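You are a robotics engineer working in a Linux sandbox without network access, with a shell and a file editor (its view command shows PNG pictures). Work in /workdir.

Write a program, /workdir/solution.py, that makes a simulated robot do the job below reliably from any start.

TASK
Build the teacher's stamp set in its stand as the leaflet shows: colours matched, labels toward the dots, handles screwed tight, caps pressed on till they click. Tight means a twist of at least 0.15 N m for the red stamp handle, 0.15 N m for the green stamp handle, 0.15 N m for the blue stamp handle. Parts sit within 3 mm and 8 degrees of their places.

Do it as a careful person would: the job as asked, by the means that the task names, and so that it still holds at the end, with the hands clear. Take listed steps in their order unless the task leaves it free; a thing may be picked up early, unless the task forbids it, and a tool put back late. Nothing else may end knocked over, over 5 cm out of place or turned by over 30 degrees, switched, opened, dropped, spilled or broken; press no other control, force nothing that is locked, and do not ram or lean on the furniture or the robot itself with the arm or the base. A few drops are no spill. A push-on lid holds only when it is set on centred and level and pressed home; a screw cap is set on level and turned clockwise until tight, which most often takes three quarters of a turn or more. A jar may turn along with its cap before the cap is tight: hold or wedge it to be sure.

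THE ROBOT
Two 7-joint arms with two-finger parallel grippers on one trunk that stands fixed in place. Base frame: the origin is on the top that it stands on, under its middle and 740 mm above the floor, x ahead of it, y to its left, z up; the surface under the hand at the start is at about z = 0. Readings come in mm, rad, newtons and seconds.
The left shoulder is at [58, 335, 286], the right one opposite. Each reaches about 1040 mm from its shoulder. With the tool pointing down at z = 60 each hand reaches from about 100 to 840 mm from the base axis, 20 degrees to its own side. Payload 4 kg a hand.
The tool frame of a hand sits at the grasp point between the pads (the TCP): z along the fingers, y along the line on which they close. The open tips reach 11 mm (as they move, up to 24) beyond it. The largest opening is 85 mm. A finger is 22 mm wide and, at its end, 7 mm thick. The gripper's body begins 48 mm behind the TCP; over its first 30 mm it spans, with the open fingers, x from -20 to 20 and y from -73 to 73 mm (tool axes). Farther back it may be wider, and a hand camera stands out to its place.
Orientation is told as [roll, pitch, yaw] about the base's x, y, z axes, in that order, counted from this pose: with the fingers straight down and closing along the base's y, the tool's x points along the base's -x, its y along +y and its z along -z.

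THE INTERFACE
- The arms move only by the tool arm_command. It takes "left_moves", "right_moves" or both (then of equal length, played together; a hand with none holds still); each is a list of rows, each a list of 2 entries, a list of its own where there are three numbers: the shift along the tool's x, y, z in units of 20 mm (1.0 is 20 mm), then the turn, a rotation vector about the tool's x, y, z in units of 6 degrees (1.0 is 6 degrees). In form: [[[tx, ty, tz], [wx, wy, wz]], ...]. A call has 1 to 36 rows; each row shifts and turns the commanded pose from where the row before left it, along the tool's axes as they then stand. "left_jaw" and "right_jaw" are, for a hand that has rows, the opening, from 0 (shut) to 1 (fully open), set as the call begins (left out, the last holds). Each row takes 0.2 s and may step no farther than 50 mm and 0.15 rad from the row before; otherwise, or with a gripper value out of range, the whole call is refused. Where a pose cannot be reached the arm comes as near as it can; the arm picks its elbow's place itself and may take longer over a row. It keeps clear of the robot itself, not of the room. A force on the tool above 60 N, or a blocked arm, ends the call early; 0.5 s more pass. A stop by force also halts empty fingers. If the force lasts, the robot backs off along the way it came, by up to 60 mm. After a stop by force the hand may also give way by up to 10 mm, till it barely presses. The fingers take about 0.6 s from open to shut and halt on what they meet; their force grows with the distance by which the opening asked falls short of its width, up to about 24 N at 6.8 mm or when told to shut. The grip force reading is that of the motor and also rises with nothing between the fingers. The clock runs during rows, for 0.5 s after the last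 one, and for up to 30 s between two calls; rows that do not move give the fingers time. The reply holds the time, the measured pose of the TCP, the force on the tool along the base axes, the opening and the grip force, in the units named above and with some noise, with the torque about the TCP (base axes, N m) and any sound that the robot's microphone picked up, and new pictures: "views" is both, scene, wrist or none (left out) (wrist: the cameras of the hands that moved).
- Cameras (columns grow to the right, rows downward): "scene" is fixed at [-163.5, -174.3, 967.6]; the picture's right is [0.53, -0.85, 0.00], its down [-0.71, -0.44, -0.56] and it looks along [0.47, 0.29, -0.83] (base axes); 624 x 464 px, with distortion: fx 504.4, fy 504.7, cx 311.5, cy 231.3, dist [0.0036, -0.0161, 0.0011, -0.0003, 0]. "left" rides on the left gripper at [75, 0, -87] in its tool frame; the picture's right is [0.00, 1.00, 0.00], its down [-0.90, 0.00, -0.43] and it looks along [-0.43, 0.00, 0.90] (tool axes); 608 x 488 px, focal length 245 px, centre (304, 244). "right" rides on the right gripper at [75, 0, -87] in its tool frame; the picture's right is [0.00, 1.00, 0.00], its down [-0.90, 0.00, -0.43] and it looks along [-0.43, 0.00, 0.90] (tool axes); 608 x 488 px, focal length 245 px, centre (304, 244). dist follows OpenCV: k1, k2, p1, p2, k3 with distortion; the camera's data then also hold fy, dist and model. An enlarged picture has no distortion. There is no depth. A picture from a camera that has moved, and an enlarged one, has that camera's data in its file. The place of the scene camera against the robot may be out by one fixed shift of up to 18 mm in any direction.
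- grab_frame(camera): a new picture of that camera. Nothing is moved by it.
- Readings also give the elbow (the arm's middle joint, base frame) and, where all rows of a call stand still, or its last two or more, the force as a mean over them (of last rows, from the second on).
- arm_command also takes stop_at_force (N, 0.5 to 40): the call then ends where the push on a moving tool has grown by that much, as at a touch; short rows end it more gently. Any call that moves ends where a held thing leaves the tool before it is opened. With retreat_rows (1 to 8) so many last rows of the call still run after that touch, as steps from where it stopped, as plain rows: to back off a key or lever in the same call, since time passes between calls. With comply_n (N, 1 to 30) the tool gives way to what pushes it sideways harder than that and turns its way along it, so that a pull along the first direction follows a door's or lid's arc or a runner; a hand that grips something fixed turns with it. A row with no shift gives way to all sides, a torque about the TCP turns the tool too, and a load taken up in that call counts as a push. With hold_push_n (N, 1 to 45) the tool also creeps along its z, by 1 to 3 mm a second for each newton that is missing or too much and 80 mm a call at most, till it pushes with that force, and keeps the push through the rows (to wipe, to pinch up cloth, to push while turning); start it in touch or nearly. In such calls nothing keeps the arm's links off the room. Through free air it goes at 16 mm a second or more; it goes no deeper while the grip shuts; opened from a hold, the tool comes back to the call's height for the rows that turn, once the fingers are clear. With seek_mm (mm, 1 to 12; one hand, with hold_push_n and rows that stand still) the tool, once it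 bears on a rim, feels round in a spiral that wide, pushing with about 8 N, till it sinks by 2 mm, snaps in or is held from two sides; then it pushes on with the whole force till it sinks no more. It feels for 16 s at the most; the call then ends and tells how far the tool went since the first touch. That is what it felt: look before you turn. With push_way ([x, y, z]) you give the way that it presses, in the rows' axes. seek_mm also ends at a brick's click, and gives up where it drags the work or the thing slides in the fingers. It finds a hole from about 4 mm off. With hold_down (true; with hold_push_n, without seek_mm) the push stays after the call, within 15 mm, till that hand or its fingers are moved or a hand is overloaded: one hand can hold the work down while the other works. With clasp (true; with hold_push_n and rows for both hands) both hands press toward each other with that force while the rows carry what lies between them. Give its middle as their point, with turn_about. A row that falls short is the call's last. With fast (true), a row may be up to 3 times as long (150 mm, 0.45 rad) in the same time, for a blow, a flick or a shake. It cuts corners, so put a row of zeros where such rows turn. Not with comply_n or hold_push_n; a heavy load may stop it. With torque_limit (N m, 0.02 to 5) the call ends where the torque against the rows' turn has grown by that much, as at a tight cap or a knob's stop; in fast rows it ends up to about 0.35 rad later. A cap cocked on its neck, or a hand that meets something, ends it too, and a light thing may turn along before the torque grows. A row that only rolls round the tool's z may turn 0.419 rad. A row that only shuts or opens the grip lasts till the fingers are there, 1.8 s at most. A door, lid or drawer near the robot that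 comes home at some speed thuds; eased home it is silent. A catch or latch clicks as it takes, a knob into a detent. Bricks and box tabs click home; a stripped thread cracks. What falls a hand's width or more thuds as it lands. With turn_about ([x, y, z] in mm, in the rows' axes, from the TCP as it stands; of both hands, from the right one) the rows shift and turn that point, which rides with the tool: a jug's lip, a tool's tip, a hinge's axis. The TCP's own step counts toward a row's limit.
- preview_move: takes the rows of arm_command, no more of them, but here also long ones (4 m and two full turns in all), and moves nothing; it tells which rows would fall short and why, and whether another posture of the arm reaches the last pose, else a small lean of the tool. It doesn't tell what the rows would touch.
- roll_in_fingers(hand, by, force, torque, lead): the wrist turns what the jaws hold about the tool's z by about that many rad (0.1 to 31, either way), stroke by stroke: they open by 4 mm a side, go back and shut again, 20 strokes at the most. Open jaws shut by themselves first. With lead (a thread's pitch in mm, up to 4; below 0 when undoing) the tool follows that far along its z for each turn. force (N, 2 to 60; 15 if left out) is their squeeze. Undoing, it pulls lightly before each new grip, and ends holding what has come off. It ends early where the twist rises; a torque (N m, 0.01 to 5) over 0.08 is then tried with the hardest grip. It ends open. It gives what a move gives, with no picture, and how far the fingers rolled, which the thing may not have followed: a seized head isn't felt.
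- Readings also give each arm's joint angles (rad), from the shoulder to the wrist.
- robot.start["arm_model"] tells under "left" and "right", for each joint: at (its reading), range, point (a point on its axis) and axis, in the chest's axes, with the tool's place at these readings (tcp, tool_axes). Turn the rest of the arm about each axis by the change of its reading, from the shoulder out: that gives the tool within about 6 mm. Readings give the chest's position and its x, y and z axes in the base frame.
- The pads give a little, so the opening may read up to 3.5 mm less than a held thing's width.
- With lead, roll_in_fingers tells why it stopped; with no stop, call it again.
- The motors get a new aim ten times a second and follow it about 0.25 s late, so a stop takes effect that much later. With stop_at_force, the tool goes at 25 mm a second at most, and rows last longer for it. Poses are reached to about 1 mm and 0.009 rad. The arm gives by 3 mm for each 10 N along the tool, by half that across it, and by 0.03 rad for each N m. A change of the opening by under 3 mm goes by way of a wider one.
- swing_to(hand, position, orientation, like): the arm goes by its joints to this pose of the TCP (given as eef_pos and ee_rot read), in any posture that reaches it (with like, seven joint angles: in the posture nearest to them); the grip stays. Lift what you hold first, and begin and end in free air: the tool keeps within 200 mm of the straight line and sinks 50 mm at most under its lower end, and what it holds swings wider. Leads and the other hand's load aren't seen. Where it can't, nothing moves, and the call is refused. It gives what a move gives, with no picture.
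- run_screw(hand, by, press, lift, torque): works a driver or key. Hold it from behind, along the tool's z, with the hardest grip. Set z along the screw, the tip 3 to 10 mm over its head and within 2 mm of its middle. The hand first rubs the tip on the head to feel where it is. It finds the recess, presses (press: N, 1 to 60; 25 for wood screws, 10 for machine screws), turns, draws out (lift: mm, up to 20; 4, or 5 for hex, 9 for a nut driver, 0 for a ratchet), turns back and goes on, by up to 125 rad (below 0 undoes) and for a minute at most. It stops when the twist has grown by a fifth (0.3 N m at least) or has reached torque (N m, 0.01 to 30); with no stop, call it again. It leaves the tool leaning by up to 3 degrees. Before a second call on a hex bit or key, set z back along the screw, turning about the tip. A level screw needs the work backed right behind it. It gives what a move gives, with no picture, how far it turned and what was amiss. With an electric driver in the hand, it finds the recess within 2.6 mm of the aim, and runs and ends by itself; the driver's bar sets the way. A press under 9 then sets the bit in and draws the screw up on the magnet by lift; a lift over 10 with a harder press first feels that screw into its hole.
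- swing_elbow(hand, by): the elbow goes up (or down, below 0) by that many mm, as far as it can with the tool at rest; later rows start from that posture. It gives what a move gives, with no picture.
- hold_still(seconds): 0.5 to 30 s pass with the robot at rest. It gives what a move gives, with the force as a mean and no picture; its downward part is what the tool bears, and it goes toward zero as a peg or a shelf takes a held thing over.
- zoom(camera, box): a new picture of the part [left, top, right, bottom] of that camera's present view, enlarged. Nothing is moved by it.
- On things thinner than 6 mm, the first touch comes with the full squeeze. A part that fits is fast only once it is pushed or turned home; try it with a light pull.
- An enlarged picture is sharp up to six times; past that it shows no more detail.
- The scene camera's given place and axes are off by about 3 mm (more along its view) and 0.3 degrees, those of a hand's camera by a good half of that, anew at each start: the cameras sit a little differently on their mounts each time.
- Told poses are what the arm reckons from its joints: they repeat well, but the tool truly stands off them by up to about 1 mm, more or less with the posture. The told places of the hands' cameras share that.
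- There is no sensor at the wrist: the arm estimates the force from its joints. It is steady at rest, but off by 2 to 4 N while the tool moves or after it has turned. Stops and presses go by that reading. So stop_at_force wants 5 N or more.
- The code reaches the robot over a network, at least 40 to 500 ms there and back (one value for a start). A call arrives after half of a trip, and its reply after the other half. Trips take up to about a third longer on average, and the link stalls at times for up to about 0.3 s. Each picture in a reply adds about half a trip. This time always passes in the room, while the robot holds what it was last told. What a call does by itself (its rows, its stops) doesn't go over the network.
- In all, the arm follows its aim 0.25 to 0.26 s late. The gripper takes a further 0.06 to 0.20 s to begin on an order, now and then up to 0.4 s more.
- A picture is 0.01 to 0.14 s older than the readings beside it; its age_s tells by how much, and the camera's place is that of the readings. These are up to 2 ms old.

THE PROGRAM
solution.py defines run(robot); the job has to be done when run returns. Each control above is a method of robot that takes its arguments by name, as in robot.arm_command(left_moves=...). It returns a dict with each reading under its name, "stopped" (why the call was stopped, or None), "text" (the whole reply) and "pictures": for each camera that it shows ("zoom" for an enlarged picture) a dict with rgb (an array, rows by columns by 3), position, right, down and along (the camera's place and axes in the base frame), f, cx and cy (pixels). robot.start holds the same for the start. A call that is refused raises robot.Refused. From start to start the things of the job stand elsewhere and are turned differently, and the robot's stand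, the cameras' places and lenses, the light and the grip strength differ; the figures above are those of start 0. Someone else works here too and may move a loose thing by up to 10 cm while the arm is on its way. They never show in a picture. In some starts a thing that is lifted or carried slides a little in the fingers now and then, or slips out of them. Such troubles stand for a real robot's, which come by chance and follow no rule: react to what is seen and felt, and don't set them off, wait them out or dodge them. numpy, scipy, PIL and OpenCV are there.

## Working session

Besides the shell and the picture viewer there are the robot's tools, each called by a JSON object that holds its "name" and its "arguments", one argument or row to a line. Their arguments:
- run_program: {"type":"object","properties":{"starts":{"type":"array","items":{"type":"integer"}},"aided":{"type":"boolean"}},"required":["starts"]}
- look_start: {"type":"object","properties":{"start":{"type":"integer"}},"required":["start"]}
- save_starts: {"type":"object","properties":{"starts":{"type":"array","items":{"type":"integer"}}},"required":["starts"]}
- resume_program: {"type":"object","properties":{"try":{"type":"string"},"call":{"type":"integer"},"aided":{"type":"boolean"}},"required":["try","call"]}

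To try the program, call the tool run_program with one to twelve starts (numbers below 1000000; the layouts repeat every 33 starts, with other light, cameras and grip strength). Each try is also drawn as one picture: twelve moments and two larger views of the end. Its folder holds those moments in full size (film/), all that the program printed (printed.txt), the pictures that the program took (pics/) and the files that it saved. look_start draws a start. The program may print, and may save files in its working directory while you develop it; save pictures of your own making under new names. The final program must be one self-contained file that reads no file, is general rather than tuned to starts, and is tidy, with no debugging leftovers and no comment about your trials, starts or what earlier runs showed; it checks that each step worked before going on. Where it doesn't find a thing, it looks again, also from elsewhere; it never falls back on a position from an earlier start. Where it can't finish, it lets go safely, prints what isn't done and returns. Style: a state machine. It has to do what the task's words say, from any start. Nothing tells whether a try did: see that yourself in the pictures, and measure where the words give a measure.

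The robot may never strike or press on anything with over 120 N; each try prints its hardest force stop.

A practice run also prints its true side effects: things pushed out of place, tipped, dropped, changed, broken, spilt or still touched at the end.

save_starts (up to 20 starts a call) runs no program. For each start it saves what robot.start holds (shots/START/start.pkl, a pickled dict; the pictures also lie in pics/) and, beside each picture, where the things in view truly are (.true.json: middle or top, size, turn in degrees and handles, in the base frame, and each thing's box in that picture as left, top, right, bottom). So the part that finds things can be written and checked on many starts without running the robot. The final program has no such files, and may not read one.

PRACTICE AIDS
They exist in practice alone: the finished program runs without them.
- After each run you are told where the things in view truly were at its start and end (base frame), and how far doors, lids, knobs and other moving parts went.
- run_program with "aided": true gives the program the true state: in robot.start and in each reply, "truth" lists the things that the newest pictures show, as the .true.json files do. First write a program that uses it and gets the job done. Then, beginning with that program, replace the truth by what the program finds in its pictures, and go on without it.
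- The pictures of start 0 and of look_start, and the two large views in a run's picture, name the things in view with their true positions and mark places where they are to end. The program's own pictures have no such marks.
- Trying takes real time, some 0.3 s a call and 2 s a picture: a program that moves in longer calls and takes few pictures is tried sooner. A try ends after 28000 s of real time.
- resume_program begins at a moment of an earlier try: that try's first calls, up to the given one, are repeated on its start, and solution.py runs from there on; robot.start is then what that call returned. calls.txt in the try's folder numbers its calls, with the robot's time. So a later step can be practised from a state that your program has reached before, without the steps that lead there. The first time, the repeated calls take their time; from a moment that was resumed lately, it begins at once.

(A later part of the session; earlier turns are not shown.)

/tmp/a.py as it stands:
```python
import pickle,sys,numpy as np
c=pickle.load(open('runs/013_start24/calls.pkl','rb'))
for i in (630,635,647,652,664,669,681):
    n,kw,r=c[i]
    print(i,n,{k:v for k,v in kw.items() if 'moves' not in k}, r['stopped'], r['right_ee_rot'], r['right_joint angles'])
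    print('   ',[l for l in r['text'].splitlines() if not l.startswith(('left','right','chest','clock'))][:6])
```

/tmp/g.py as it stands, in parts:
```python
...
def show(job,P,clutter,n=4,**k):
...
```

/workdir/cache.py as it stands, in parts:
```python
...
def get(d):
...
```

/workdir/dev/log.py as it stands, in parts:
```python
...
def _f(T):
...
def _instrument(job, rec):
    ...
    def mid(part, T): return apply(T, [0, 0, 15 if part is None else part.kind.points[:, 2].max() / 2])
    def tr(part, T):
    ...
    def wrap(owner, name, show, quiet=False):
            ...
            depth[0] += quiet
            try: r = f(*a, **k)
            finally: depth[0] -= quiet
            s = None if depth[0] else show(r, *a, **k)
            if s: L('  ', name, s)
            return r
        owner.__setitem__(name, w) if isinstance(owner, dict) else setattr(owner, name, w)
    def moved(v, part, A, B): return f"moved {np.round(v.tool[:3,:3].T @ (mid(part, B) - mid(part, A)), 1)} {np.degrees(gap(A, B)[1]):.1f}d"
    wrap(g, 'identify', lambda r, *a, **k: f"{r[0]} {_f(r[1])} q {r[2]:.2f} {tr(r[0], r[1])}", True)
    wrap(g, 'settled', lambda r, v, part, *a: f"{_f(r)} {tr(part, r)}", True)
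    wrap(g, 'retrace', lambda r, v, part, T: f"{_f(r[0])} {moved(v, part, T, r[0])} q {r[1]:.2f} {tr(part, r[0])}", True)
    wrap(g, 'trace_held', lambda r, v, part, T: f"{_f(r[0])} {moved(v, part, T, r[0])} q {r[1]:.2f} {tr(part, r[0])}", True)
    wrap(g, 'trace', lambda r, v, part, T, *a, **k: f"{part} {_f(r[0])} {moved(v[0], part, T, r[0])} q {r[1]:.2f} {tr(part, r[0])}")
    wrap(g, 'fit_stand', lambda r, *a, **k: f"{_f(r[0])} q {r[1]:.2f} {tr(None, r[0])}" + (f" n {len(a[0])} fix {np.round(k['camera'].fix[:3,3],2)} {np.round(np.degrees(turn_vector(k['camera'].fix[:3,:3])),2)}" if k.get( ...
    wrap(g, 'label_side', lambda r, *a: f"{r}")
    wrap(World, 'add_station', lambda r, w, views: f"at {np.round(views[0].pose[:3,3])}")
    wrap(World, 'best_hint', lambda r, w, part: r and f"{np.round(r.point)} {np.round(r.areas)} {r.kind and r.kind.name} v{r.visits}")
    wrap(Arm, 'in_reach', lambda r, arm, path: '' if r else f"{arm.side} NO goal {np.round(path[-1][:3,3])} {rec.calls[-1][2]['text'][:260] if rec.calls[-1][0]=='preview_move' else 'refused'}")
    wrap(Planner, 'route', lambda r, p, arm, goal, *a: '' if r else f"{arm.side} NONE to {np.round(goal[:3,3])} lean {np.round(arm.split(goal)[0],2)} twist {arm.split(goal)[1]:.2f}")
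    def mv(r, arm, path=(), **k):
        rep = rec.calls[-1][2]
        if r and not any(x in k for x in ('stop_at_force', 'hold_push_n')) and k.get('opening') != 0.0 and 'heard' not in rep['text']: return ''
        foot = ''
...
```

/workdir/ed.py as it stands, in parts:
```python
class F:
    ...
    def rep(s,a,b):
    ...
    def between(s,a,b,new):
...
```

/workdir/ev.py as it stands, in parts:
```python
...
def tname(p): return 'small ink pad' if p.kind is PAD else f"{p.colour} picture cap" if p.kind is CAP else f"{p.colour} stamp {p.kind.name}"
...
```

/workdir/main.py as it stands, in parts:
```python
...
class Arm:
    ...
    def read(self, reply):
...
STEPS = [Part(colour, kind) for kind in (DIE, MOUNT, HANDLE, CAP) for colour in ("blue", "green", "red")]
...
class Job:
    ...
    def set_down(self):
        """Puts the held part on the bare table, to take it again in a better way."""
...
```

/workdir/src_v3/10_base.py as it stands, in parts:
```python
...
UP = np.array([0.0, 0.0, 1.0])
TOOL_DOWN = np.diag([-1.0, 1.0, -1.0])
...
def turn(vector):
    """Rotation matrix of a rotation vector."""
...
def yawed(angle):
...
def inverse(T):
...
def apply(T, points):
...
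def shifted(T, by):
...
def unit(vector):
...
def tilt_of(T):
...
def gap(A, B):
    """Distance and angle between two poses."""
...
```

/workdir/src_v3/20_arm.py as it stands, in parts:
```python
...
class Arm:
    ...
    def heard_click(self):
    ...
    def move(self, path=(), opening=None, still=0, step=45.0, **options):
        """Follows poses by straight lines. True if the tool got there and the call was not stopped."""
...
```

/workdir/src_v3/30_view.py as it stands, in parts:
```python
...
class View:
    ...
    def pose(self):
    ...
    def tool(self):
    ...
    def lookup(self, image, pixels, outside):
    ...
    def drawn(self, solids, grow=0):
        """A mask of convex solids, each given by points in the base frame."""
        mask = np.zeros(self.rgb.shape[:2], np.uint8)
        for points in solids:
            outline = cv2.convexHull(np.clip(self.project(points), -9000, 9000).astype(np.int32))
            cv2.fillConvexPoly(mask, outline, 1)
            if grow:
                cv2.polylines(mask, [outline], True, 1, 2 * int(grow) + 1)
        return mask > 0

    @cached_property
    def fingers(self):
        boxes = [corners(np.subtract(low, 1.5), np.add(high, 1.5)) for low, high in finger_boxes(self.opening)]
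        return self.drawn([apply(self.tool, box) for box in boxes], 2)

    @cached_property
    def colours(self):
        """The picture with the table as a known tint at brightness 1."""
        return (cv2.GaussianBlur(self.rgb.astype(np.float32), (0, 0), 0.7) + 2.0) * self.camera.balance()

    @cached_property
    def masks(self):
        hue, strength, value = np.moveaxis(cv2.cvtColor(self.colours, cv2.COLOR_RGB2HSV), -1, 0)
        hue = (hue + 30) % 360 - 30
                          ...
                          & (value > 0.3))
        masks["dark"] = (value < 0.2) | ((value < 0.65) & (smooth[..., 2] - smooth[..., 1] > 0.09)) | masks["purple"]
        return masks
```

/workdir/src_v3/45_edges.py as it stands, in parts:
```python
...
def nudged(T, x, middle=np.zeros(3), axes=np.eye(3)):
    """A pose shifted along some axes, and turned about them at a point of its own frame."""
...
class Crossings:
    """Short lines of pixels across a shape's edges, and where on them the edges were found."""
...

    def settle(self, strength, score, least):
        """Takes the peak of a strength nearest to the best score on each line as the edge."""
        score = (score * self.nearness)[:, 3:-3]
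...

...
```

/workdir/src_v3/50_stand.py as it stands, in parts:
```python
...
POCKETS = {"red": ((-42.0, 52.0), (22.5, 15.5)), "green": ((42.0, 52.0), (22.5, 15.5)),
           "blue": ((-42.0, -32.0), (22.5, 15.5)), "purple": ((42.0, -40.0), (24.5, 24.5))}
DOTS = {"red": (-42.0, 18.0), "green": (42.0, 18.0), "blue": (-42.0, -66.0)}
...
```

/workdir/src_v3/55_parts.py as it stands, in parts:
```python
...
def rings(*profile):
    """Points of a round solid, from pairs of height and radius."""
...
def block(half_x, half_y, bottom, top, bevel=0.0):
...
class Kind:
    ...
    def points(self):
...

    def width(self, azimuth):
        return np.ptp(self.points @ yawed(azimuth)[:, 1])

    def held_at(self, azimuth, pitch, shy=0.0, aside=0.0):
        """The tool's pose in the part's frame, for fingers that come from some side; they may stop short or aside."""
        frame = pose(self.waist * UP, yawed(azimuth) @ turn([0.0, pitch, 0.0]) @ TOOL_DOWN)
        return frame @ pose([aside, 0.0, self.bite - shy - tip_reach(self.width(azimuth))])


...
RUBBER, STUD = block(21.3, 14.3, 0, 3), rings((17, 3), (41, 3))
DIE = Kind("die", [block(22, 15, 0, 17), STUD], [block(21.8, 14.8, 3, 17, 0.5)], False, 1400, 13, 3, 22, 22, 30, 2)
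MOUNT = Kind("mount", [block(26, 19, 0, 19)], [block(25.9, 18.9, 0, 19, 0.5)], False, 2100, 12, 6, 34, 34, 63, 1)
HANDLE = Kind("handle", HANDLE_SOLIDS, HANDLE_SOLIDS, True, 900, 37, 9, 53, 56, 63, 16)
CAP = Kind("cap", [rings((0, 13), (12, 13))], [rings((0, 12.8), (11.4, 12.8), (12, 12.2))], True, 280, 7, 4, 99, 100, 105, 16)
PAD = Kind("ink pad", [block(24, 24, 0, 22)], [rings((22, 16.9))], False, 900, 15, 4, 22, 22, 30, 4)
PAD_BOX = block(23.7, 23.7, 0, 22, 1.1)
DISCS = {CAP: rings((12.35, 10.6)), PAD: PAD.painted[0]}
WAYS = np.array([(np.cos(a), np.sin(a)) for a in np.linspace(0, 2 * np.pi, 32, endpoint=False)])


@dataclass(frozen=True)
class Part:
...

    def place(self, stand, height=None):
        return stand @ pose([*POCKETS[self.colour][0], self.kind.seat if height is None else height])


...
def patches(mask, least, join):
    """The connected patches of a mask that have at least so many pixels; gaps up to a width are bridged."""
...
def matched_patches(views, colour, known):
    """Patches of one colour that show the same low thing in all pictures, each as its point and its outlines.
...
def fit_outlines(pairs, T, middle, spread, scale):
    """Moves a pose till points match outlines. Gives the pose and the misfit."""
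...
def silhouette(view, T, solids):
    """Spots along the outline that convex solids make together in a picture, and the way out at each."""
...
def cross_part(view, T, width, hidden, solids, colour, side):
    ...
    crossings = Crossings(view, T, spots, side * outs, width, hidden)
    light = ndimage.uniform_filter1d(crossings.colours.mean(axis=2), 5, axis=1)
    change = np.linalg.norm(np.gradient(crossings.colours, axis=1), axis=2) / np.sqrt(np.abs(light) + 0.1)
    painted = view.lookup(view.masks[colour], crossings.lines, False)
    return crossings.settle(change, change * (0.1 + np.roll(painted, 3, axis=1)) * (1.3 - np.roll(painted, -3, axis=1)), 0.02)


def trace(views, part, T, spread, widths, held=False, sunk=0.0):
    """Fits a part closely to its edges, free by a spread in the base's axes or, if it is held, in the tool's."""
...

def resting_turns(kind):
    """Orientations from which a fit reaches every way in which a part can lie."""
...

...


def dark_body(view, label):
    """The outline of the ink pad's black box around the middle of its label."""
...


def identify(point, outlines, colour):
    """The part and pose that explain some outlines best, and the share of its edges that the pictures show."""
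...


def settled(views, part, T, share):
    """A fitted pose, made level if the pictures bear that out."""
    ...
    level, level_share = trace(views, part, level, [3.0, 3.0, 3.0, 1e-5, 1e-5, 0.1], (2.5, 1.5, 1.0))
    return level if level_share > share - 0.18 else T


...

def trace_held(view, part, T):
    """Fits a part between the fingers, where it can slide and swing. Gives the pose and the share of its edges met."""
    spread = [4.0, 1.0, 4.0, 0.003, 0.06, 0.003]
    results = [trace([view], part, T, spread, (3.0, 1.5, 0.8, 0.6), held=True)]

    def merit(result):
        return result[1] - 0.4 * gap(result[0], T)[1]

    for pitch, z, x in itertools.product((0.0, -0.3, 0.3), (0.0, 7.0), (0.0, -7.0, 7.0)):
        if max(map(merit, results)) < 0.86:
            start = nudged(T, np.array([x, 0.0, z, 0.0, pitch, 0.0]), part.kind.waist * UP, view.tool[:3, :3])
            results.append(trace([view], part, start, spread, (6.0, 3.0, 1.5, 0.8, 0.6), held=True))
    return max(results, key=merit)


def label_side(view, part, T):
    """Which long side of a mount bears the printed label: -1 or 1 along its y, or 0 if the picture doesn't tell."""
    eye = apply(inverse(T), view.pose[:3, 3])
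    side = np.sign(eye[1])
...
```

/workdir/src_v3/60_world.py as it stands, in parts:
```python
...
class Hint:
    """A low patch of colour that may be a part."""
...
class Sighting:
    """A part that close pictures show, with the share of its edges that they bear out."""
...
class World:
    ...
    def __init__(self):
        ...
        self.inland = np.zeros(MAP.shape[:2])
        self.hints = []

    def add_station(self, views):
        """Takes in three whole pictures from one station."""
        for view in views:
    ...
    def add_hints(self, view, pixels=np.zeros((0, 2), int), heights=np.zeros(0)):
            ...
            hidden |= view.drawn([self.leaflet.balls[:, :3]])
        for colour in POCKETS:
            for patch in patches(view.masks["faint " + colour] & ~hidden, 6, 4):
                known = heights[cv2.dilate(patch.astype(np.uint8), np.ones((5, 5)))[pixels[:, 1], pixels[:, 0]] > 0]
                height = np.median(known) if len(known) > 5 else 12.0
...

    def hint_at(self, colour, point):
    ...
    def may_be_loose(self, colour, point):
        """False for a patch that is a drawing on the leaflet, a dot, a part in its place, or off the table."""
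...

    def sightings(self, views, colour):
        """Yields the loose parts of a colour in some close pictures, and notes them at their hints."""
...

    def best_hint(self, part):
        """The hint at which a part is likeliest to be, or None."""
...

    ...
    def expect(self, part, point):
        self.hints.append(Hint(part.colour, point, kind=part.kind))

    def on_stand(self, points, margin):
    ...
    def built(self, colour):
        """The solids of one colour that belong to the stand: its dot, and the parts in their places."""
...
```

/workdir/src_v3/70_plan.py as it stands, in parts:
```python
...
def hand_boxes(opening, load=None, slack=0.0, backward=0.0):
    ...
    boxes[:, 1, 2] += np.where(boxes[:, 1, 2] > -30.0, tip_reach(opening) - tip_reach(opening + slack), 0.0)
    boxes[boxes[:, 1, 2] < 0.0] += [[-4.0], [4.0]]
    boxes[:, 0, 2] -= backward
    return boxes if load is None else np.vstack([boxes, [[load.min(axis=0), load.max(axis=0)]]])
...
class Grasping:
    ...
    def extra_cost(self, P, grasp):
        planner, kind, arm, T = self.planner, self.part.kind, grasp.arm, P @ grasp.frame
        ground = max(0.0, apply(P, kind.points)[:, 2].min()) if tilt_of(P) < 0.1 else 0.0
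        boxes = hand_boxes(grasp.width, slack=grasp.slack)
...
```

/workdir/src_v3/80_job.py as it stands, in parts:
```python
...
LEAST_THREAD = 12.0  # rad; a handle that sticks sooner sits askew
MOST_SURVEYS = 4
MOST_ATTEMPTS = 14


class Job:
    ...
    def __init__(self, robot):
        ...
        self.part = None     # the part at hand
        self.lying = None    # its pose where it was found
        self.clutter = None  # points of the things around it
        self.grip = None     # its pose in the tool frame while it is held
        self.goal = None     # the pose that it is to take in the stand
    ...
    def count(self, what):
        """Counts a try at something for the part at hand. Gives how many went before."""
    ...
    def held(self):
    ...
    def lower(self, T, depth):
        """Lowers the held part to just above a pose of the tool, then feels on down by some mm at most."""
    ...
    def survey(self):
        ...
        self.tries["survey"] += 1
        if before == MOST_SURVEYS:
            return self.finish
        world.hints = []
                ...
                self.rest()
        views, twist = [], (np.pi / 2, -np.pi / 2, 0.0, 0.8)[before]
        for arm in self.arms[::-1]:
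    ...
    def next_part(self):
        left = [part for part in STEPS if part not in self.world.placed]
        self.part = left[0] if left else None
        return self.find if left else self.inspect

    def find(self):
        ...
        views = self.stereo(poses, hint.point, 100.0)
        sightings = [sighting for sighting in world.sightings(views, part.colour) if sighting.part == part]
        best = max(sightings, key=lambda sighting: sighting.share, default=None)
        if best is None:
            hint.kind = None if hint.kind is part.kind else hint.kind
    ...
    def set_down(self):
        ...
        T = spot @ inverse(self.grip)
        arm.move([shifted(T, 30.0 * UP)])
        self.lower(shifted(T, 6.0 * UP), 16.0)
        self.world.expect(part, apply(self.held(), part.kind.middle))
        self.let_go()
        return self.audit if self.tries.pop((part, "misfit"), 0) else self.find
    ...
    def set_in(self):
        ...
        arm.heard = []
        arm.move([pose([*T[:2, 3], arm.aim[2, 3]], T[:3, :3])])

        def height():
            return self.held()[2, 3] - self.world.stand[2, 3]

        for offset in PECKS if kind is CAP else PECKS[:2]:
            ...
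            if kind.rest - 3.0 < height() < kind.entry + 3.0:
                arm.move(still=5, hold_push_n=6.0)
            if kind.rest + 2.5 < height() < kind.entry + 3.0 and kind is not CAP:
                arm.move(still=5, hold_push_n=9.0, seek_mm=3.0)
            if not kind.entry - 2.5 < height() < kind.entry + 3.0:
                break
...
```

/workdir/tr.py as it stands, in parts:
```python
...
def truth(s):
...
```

View /workdir/v/m.png

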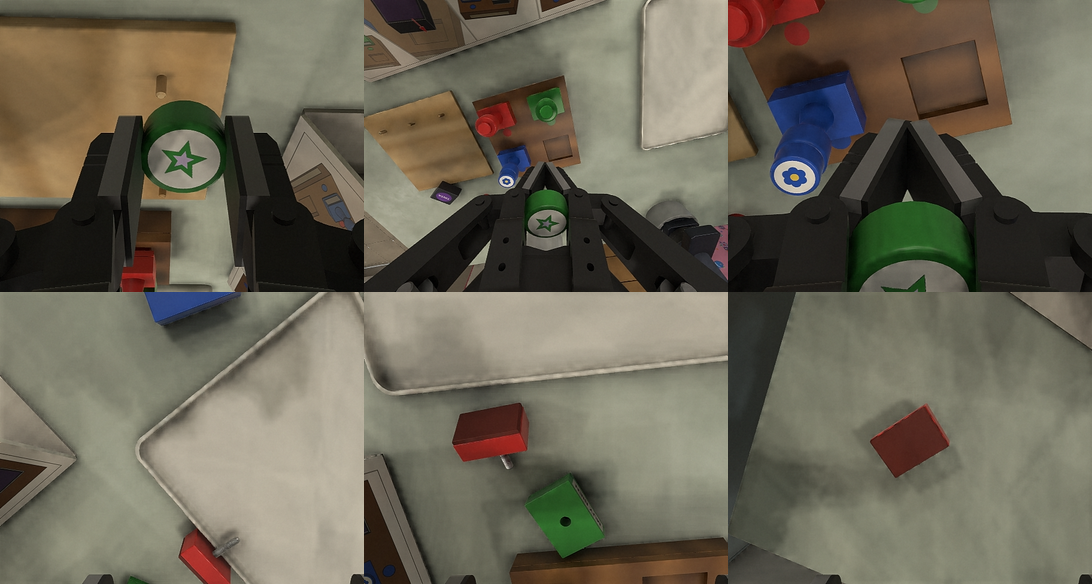

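View /workdir/v/m2.png

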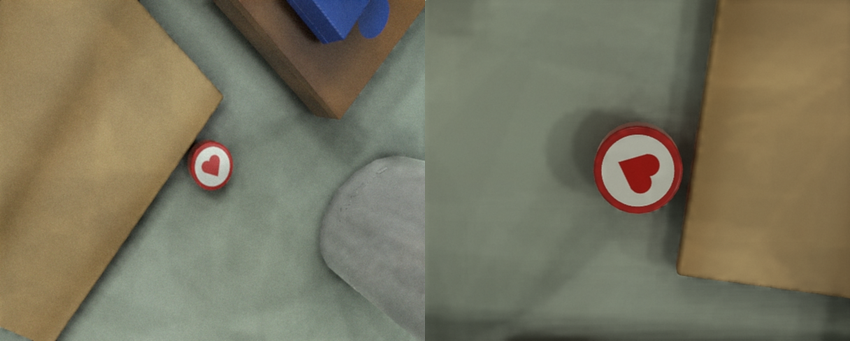

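```bash
cd /workdir && cat ed.py && cat > /tmp/e.py <<'E'
from ed import F
with F('30_view.py') as f:
    f.rep('''        masks["dark"] = (value < 0.2) | ((value < 0.65) & (smooth[..., 2] - smooth[..., 1] > 0.09)) | masks["purple"]
''','''        masks["dark"] = (value < 0.2) | ((value < 0.65) & (smooth[..., 2] - smooth[..., 1] > 0.09)) | masks["purple"]
        masks["faint dark"] = masks["dark"]
''')
with F('55_parts.py') as f:
    f.rep('''        frame = pose(self.waist * UP, yawed(azimuth) @ turn([0.0, pitch, 0.0]) @ TOOL_DOWN)
''','''        waist = self.waist if abs(pitch) < 1.6 else 2.0 * self.girth - self.waist
        frame = pose(waist * UP, yawed(azimuth) @ turn([0.0, pitch, 0.0]) @ TOOL_DOWN)
''')
    f.rep('''    def width(self, azimuth):
''','''    @cached_property
    def girth(self):
        """The height of the middle of its widest stretch."""
        radii = np.linalg.norm(self.points[:, :2], axis=1)
        return self.points[radii > radii.max() - 0.1, 2].mean()

    def width(self, azimuth):
''')
    f.rep('''DISCS = {CAP: rings((12.35, 10.6)), PAD: PAD.painted[0]}
''','''DISCS = {CAP: rings((12.35, 10.6)), PAD: PAD.painted[0]}
# What tells a part's top from its foot: a mark, the way along z that it faces, and the least contrast of its edges.
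MARKS = {DIE: (STUD, 1, 0.04), MOUNT: (block(22.5, 15.5, 0, 0), -1, 0.02), CAP: (DISCS[CAP], 1, 0.1), PAD: (DISCS[PAD], 1, 0.04)}
''')
    f.rep('''    def place(self, stand, height=None):
        return stand @ pose([*POCKETS[self.colour][0], self.kind.seat if height is None else height])
''','''    def overturned(self, T):
        """The other pose in which the part shows the same outline."""
        heights = (PAD_BOX if self.kind is PAD else np.vstack(self.painted))[:, 2]
        return T @ pose((heights.min() + heights.max()) * UP, turn([np.pi, 0.0, 0.0]))

    def place(self, stand):
        return stand @ pose([*POCKETS[self.colour][0], self.kind.seat])
''')
    f.rep('''    light = ndimage.uniform_filter1d(crossings.colours.mean(axis=2), 5, axis=1)
    change = np.linalg.norm(np.gradient(crossings.colours, axis=1), axis=2) / np.sqrt(np.abs(light) + 0.1)
    painted = view.lookup(view.masks[colour], crossings.lines, False)
''','''    change, painted = crossings.contrast(), view.lookup(view.masks[colour], crossings.lines, False)
''')
    f.between('def resting_turns(kind):','def dark_body(','''def mark_shown(view, part, T):
    """How well a picture bears out a part's mark at a pose: from -1 to 1, and 0 where the mark would be hidden."""
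    mark, side, least = MARKS[part.kind]
    facing = side * unit(apply(inverse(T), view.pose[:3, 3]) - mark[0, 2] * UP)[2]
    if mark is not STUD and facing < 0.35:
        return 0.0
    hidden = view.fingers | view.drawn([apply(T, part.kind.solids[0])] if facing < 0.0 else [], 2)
    crossings = Crossings(view, T, *silhouette(view, T, [mark]), 0.5, hidden)
    return np.mean(crossings.free * np.sign(crossings.contrast().max(axis=1) - least))


def righted(views, part, T, up):
    """A pose or the overturned one: the one that the part's mark bears out, else the one nearer to an expected way up."""
    def merit(P):
        return np.mean([mark_shown(view, part, P) for view in views]) + 0.08 * P[:3, 2] @ up

    return max((T, part.overturned(T)), key=merit) if part.kind in MARKS else T


def resting_turns(kind):
    """Orientations from which a fit reaches every way in which a part can lie, or the overturned way."""
    def fan(pitch, roll, count, span):
        return [yawed(span * k / count) @ turn([roll, pitch, 0.0]) for k in range(count)]

    if kind is PAD:
        return fan(0, 0, 3, np.pi / 2) + fan(np.pi / 2, 0, 4, 2 * np.pi)
    if kind is HANDLE:
        return fan(0, 0, 1, 0) + fan(1.4, 0, 6, 2 * np.pi) + fan(np.pi, 0, 1, 0)
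    if kind is CAP:
        return fan(0, 0, 1, 0) + fan(0.6, 0, 4, 2 * np.pi) + fan(np.pi / 2, 0, 3, np.pi)
    return fan(0, 0, 4, np.pi) + fan(np.pi / 2, 0, 2, np.pi) + fan(0, np.pi / 2, 3, np.pi)


''')
    f.between('def identify(point, outlines, colour):','def settled(','''def identify(point, outlines, sign, up):
    """The part and pose that explain the outlines of a mask best, and the share of its edges that the pictures show."""
    rough = []
    for part in [Part(sign, kind) for kind in (DIE, MOUNT, HANDLE, CAP)] if sign in DOTS else [Part("purple", PAD)]:
        kind, shape = part.kind, PAD_BOX if sign == "dark" else np.vstack(part.painted)
        pairs, middle = [(outline, shape) for outline in outlines], shape.mean(axis=0)
        if sign == "purple":
            pairs += [(dark_body(outline.view, point), kind.points) for outline in outlines]
        fits = []
        for rotation in resting_turns(kind):
            T, _ = fit_outlines(pairs, pose(point, rotation) @ pose(-middle), middle, [8] * 3 + [0.2] * 3, 2.0)
            T, misfit = fit_outlines(pairs, T, middle, [5] * 3 + [0.2] * 3, 0.4)
            fits.append((misfit + 0.1 * max(0.0, -3.0 - apply(T, shape)[:, 2].min()), part, T))
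        rough += sorted(fits, key=lambda fit: fit[0])[:2]
    views, results = [outline.view for outline in outlines], []
    for misfit, part, start in sorted(rough, key=lambda fit: fit[0])[:5]:
        T, share = trace(views, part, start, [4.0] * 3 + [0.2] * 3, (4.0, 2.5, 1.5, 1.0))
        if (other := righted(views, part, T, up)) is not T:
            T, share = trace(views, part, other, [4.0] * 3 + [0.2] * 3, (2.5, 1.5, 1.0))
        results.append((share - 0.1 * misfit, part, T, share))
        if share > 0.8:
            break
    return max(results, key=lambda result: result[0])[1:]


''')
    f.rep("return level if level_share > share - 0.18 else T","return level if level_share > share - 0.18 + tilt_of(T) else T")
    f.between('def trace_held(view, part, T):','def label_side(','''def trace_held(view, part, T):
    """Fits a part between the fingers, where it can slide, swing and cock. Gives the pose and the share of its edges met."""
    flat, cocked = [4.0, 1.0, 4.0, 0.003, 0.06, 0.003], [4.0, 3.0, 4.0, 0.06, 0.06, 0.02]
    results = [trace([view], part, T, flat, (3.0, 1.5, 0.8, 0.6), held=True)]

    def merit(result):
        return result[1] - 0.4 * gap(result[0], T)[1]

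    starts = [(0.86, flat, [x, 0.0, z, 0.0, pitch, 0.0])
              for pitch, z, x in itertools.product((0.0, -0.3, 0.3), (0.0, 7.0), (0.0, -7.0, 7.0))]
    for enough, spread, step in starts + [(0.6, cocked, [0.0, 0.0, 0.0, roll, 0.0, 0.0]) for roll in (-0.15, 0.15)]:
        if max(map(merit, results)) < enough:
            start = nudged(T, np.array(step), part.kind.waist * UP, view.tool[:3, :3])
            results.append(trace([view], part, start, spread, (6.0, 3.0, 1.5, 0.8, 0.6), held=True))
    return max(results, key=merit)


''')
with F('45_edges.py') as f:
    f.rep('''    def settle(self, strength, score, least):
''','''    def contrast(self):
        light = ndimage.uniform_filter1d(self.colours.mean(axis=2), 5, axis=1)
        return np.linalg.norm(np.gradient(self.colours, axis=1), axis=2) / np.sqrt(np.abs(light) + 0.1)

    def settle(self, strength, score, least):
''')
with F('60_world.py') as f:
    f.rep('''        self.hints = []

    def add_station''','''        self.hints = []
        self.signs = {colour: [colour] for colour in POCKETS}  # the masks that show the parts of each colour

    def add_station''')
    f.rep('''        for colour in POCKETS:
            for patch in patches(view.masks["faint " + colour] & ~hidden, 6, 4):
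''','''        for colour, signs in self.signs.items():
            for patch in (patch for sign in signs for patch in patches(view.masks["faint " + sign] & ~hidden, 6, 4)):
''')
    f.between('    def sightings(self, views, colour):','    def best_hint(','''    def sightings(self, views, colour, sign, up):
        """Yields the loose parts of a colour that one mask of some close pictures shows, and notes them at their hints."""
        for point, outlines in matched_patches(views, sign, self.built(colour)):
            whole, on_stand = np.mean([outline.free for outline in outlines]) > 0.6, self.on_stand(point, 0.0)
            if self.may_be_loose(colour, point) and (whole or not on_stand):
                hint = self.hint_at(colour, point)
                if whole:
                    part, T, share = identify(point, outlines, sign, up)
                    afloat = apply(T, part.kind.points)[:, 2].min() > 30.0 and not on_stand
                    if share > (0.75 if afloat or sign != colour else 0.58):
                        hint.kind, hint.point = part.kind, apply(T, part.kind.middle)
                        yield Sighting(part, T, share, hint)

    def best_sighting(self, views, part, up):
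        for sign in self.signs[part.colour]:
            found = [sighting for sighting in self.sightings(views, part.colour, sign, up) if sighting.part == part]
            if found:
                return max(found, key=lambda sighting: sighting.share)
        return None

''')
    f.rep('''        self.hints.append(Hint(part.colour, point, kind=part.kind))
''','''        """Notes where a part was let go. The ink pad may now lie on its label and show only its dark box."""
        self.hints.append(Hint(part.colour, point, kind=part.kind))
        if part.kind is PAD:
            self.signs[part.colour] = [part.colour, "dark"]
''')
with F('70_plan.py') as f:
    f.rep('''    boxes[boxes[:, 1, 2] < 0.0] += [[-4.0], [4.0]]
''','''    boxes[0, 0, 1], boxes[4, 1, 1] = opening / 2, -opening / 2
    boxes[boxes[:, 1, 2] < 0.0] += [[-4.0], [4.0]]
''')
    f.rep("if tilt_of(P) < 0.1 else 0.0","if abs(np.sin(2 * tilt_of(P))) < 0.2 else 0.0")
with F('80_job.py') as f:
    f.rep("MOST_SURVEYS = 4\nMOST_ATTEMPTS = 14\n","MOST_SURVEYS = 3     # for each part\nMOST_ATTEMPTS = 20\n")
    f.rep("        self.lying = None    # its pose where it was found\n","        self.lying = None    # its pose where it was found\n        self.up = UP         # the way that its top pointed when it was last let go\n")
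    f.rep('''        if before == MOST_SURVEYS:
''','''        if self.count("survey") == MOST_SURVEYS:
''')
    f.rep("(np.pi / 2, -np.pi / 2, 0.0, 0.8)[before]","(np.pi / 2, -np.pi / 2, 0.0, 0.8)[before % 4]")
    f.rep("        self.part = left[0] if left else None\n","        self.part, self.up = left[0] if left else None, UP\n")
    f.rep('''        sightings = [sighting for sighting in world.sightings(views, part.colour) if sighting.part == part]
        best = max(sightings, key=lambda sighting: sighting.share, default=None)
''','''        best = world.best_sighting(views, part, self.up)
''')
    f.rep('''        arm.move([shifted(T, 30.0 * UP)])
        self.lower(shifted(T, 6.0 * UP), 16.0)
        self.world.expect(part, apply(self.held(), part.kind.middle))
''','''        arm.move([pose([*T[:2, 3], arm.aim[2, 3]], T[:3, :3])])
        self.lower(shifted(T, 6.0 * UP), 16.0)
        self.world.expect(part, apply(self.held(), part.kind.middle))
        self.up = self.held()[:3, 2]
''')
    f.rep('''                arm.move(still=5, hold_push_n=6.0)
            if kind.rest + 2.5''','''                arm.move(still=5, hold_push_n=6.0)
            if kind is CAP and arm.heard_click():
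                return self.press
            if kind.rest + 2.5''')
E
python3 /tmp/e.py && ./build.sh dev log && grep -n "place(" src/*.py | grep -v "place(\(self\.\)\?\(world\.\)\?stand)" | head
```

```text
class F:
    def __init__(s,p): s.p='/workdir/src/'+p if '/' not in p else p; s.s=open(s.p).read()
    def __enter__(s): return s
    def __exit__(s,t,*a):
        if t is None: open(s.p,'w').write(s.s)
    def rep(s,a,b):
        assert s.s.count(a)==1,(s.s.count(a),a); s.s=s.s.replace(a,b)
    def between(s,a,b,new):
        i=s.s.index(a); j=s.s.index(b,i+1); s.s=s.s[:i]+new+s.s[j:]
src/55_parts.py:96:    def place(self, stand):
src/80_job.py:182:    def seen_in_place(self, part):
src/80_job.py:486:        good = self.seen_in_place(part)
src/80_job.py:500:            if not self.seen_in_place(cap):
```

```bash
cd /workdir && cat > build.sh <<'E'
#!/bin/bash
cd /workdir
cat src/*.py > main.py
if [ "$1" = dev ]; then shift; cat main.py dev/rec.py $(for a in "$@"; do echo dev/$a.py; done) > solution.py; else cp main.py solution.py; fi
python3 -c "import ast;ast.parse(open('solution.py').read())"
E
cat > dev/flip.py <<'E'


STEPS[:] = [Part("blue", MOUNT), Part("green", CAP), Part("purple", PAD), Part("red", DIE), Part("red", MOUNT)]
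TIME_CAP = 1500
_S = {}


def HOOK(job, state):
    p = job.part
    if p is None:
        return None
    s = _S.setdefault(p, dict(lie=True, bel=-UP, last=None, n=0))
    last, s['last'] = s['last'], state.__name__
    if last == 'set_down' and s['lie']:
        s['bel'] = job.up
        job.up = -job.up
        if s['bel'][2] > 0.9:
            s['lie'] = False; job.up = UP
    if state.__name__ == 'find':
        s['n'] += 1
    if state.__name__ in ('pick', 'read_label') and s['lie']:
        job.lying = max((job.lying, p.overturned(job.lying)), key=lambda P: P[:3, 2] @ s['bel'])
        return job.pick
    if state.__name__ == 'carry' or (state.__name__ == 'find' and s['n'] > 10):
        if job.grip is not None:
            job.set_down()
        STEPS.remove(p)
        return job.next_part if STEPS else job.finish
E
python3 - <<'E'
from ed import F
with F('/workdir/dev/log.py') as f:
    f.rep("    wrap(g, 'label_side'","    wrap(g, 'mark_shown', lambda r, *a: None)\n    wrap(g, 'label_side'")
    f.rep('''    wrap(g, 'identify', lambda r, *a, **k: f"{r[0]} {_f(r[1])} q {r[2]:.2f} {tr(r[0], r[1])}", True)''',
     '''    def marks(part, T, outlines): return '' if part.kind not in MARKS else 'marks ' + ' '.join(f"{np.mean([mark_shown(o.view, part, P) for o in outlines]):.2f}" for P in (T, part.overturned(T)))
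    wrap(g, 'identify', lambda r, p, o, sign, up: f"{r[0]} {'DARK ' * (sign == 'dark')}{_f(r[1])} q {r[2]:.2f} {tr(r[0], r[1])} {marks(r[0], r[1], o)}", True)''')
    f.rep("    wrap(g, 'mark_shown', lambda r, *a: None)\n","")
E
./build.sh dev log flip && cat /tmp/f.py | head -40
```

```text
import sys; sys.path.insert(0,'/workdir')
from cache import *
R={}; t0=time.time(); n=0
for s in sys.argv[1:]:
    V=[v for v in get('runs/'+s) if v.zoomed and v.part]
    F=[v for v in V if v.state=='FIND']
    for i in range(0,len(F)-2,3):
        vs=F[i:i+3]; col=vs[0].part.colour; n+=1
        for point,ol in matched_patches(vs,col):
            if np.mean([o.free for o in ol])<=0.7: continue
            cands=[t for k,t in vs[-1].truth.items() if k.startswith(col if col!='purple' else 'small') and 'stamp' in k+'stamp' and 't-shirt' not in k and np.linalg.norm(np.array(t['centre'])-point)<22]
            p,T,q=identify(point,ol,col); T=settled(vs,p,T,q) if q>.58 else T
            t=[t for t in cands if t['name']==tname(p)]
            if not t:
                if q>.58 or cands: print(s,vs[0].call,'??',p,round(q,2),np.round(point),[(c['name'],c['centre']) for c in cands])
                continue
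            t=t[0]; R.setdefault(p.kind.name,[]).append([q,*(mid(p,T)-t['centre']),np.degrees(tilt_of(T))-t['tilt']])
            if q<.7 or np.abs(R[p.kind.name][-1][1:]).max()>3.5: print(s,vs[0].call,p,np.round(R[p.kind.name][-1],2),t['centre'],t['tilt'])
for k,r in R.items():
    r=np.array(r); print(k,len(r),'q',np.round(np.percentile(r[:,0],[0,10,50]),2),'mean',np.round(r[:,1:].mean(0),1),'sd',np.round(r[:,1:].std(0),1),'max',np.round(np.abs(r[:,1:]).max(0),1))
print((time.time()-t0)/n)
```

```bash
cd /workdir && cat cache.py
```

```text
"""cache calibrated zoomed views with the log context: v/cache_RUN.pkl"""
from ev import *
import pickle,sys
def states(d):
    out=[]
    for l in open(d+'/log.txt'):
        m=re.match(r'\[(\d+) \d+s\] ([A-Z_]+) (.*?) ?(left|right)? cpu',l)
        if m: out.append((int(m[1]),m[2],m[3]))
    return out
def get(d):
    st=states(d); a=[c for c,s,_ in st if s=='CALIBRATE'][0]; b=[c for c,s,_ in st if s=='NEXT_PART'][0]
    V,cams,truth,calls=loadrun(d,a,b+1)
    for v in V:
        _,v.state,name=[x for x in st if x[0]<v.call][-1]
        w=name.split(); v.part=None if len(w)<2 else Part('purple',PAD) if w[1]=='pad' else Part(w[0],KN[w[1]])
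    return V
```

```bash
cd /workdir && cat > fe.py <<'E'
"""fe.py RUNS: find evaluation; pickles per-find results (v/fe_RUN.pkl)"""
import sys,io,contextlib
from cache import *
def finds(s):
    with contextlib.redirect_stdout(io.StringIO()): V=[v for v in get('runs/'+s) if v.zoomed and v.part]
    F=[v for v in V if v.state=='FIND']
    return [F[i:i+3] for i in range(0,len(F)-2,3)]
def peaks(view,part,T):
    mark,side,_=MARKS[part.kind]; facing=side*unit(apply(inverse(T),view.pose[:3,3])-mark[0,2]*UP)[2]
    if mark is not STUD and facing<0.35: return None
    hidden=view.fingers|view.drawn([apply(T,part.kind.solids[0])] if facing<0 else [],2)
    c=Crossings(view,T,*silhouette(view,T,[mark]),0.5,hidden); return c.contrast().max(axis=1)[c.free]
if __name__=='__main__':
  R={}; t0=time.time(); n=0
  for s in sys.argv[1:]:
    for vs in finds(s):
        p0=vs[0].part; t=vs[-1].truth.get(tname(p0))
        if not t: continue
        for point,ol in matched_patches(vs,p0.colour,[]):
            if np.mean([o.free for o in ol])<=0.6 or np.linalg.norm(np.array(t['centre'])-point)>24: continue
            n+=1; p,T,q=identify(point,ol,p0.colour,UP); T=settled(vs,p,T,q) if q>.58 else T
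            e=[q,*(mid(p,T)-t['centre']),np.degrees(tilt_of(T))-t['tilt']]; R.setdefault(p0.kind.name,[]).append(e)
            mk=[round(np.mean([mark_shown(v,p,P) for v in vs]),2) for P in (T,p.overturned(T))] if p.kind in MARKS else [1,0]
            if p!=p0 or q<.7 or np.abs(e[1:]).max()>4 or mk[0]-mk[1]<.4: print(s,vs[0].call,p0,'as',p,np.round(e,2),t['centre'],t['tilt'],mk,flush=True)
  for k,r in R.items():
    r=np.array(r); print(k,len(r),'q',np.round(np.percentile(r[:,0],[0,10,50]),2),'sd',np.round(r[:,1:].std(0),1),'max',np.round(np.abs(r[:,1:]).max(0),1))
  print((time.time()-t0)/n)
E
(OMP_NUM_THREADS=1 timeout 560 python3 fe.py 013_start30 013_start26 013_start3 013_start22 > /tmp/o1 2>&1 &  OMP_NUM_THREADS=1 timeout 560 python3 fe.py 013_start2 013_start6 013_start24 013_start16 > /tmp/o2 2>&1; wait); cat /tmp/o1 /tmp/o2
```

```text
013_start30 229 red die as red die [ 0.97  1.21 -0.14  1.55  7.9 ] [507.0, -91.0, 21.0] 0 [np.float32(0.7), np.float32(0.0)]
013_start30 472 green mount as green mount [ 0.87 -0.27  0.72 -0.22  0.  ] [370.0, 166.0, 10.0] 0 [np.float64(0.0), np.float32(-0.36)]
013_start30 760 green cap as green cap [ 0.95  0.7   0.36 -0.16 -0.41] [496.0, 682.0, 13.0] 90 [np.float64(0.0), np.float64(0.0)]
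013_start30 785 green cap as green cap [ 0.94 -0.09  0.3   1.39  0.01] [304.0, 110.0, 13.0] 90 [np.float64(0.0), np.float64(0.0)]
013_start30 938 ink pad as ink pad [ 0.94 -0.42  0.99  1.27  4.71] [308.0, 132.0, 11.0] 0 [np.float32(1.0), np.float64(0.0)]
013_start26 169 green die as green die [ 0.94 -2.09  0.26  0.36  5.68] [571.0, 61.0, 21.0] 0 [np.float32(0.92), np.float32(0.0)]
013_start26 298 green mount as green mount [ 0.84 -4.03  0.55 -0.29  7.79] [695.0, 24.0, 14.0] 0 [np.float64(0.0), np.float32(-0.54)]
013_start26 717 ink pad as ink pad [ 0.98 -0.04  0.9   2.75  4.03] [376.0, -133.0, 11.0] 0 [np.float32(1.0), np.float64(0.0)]
013_start22 177 red die as red die [ 0.82 -0.88 -2.46  1.47 11.72] [234.0, -462.0, 25.0] 0 [np.float32(0.44), np.float32(0.0)]
013_start22 655 ink pad as ink pad [ 0.75  1.24 -0.03  0.71 -6.54] [354.0, 61.0, 17.0] 14 [np.float32(1.0), np.float64(0.0)]
013_start22 682 ink pad as ink pad [ 0.98  0.76 -0.88  0.88  4.11] [328.0, -60.0, 11.0] 0 [np.float32(1.0), np.float64(0.0)]
die 24 q [0.72 0.81 0.95] sd [1.3 1.1 0.8 3. ] max [ 3.6  2.5  1.7 11.7]
mount 16 q [0.78 0.84 0.89] sd [1.1 0.8 0.5 1.9] max [4.  1.4 1.1 7.8]
handle 20 q [0.86 0.93 0.98] sd [0.5 0.8 0.6 0.4] max [1.1 1.9 1.9 1.4]
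cap 20 q [0.88 0.92 0.96] sd [0.7 1.2 0.6 0.3] max [1.5 2.8 2.6 0.9]
ink pad 8 q [0.75 0.79 0.91] sd [0.8 0.8 0.6 3.9] max [1.5 1.8 2.7 6.5]
0.9889619187875227
013_start2 197 red die as red die [ 0.97 -0.24 -0.69  2.29  4.91] [662.0, -2.0, 25.0] 0 [np.float32(0.92), np.float32(0.0)]
013_start2 269 green mount as green mount [ 0.91 -0.15 -0.81  0.34  0.  ] [589.0, 113.0, 10.0] 0 [np.float64(0.0), np.float32(-0.27)]
013_start24 210 blue mount as blue mount [ 0.95  0.48 -0.61  1.78  5.77] [353.0, -84.0, 10.0] 0 [np.float64(0.0), np.float32(-0.72)]
013_start24 288 green mount as green mount [  0.82   0.74   0.43   0.18 177.43] [594.0, -155.0, 10.0] 0 [np.float32(0.44), np.float64(0.0)]
013_start24 325 red mount as red mount [  0.82   2.23   0.79  -0.22 166.72] [854.0, -103.0, 10.0] 0 [np.float32(0.51), np.float64(0.0)]
013_start24 355 red mount as red mount [8.9000e-01 1.1100e+00 5.0000e-02 4.1000e-01 1.7705e+02] [377.0, -133.0, 10.0] 0 [np.float32(0.28), np.float64(0.0)]
013_start16 297 red mount as red mount [  0.87  -0.8    0.86   2.98 172.56] [643.0, -93.0, 10.0] 0 [np.float32(0.72), np.float64(0.0)]
013_start16 432 green handle as green handle [ 0.76  3.81 -2.61  1.93 19.66] [247.0, 34.0, 34.0] 0 [1, 0]
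die 16 q [0.8  0.85 0.92] sd [0.6 0.9 0.7 1.2] max [1.1 2.8 2.3 4.9]
mount 16 q [0.77 0.82 0.89] sd [ 0.8  0.9  0.8 74.9] max [  2.2   2.7   3.  177.4]
handle 22 q [0.76 0.89 0.96] sd [1.  0.9 0.7 4.1] max [ 3.8  2.6  2.  19.7]
cap 21 q [0.93 0.94 0.97] sd [0.5 0.7 0.4 0. ] max [1.3 2.  1.7 0. ]
ink pad 4 q [0.81 0.83 0.89] sd [0.6 0.4 0.5 1.6] max [1.  0.6 1.8 3.6]
1.2968605409694622
```

```bash
cd /workdir && python3 - <<'E'
from ed import F
with F('55_parts.py') as f:
    f.rep("return level if level_share > share - 0.18 + tilt_of(T) else T","return level if level_share > share - 0.18 else T")
    f.rep("-1, 0.02), CAP","-1, 0.04), CAP")
E
./build.sh dev log flip
```

```text
(no output)
```

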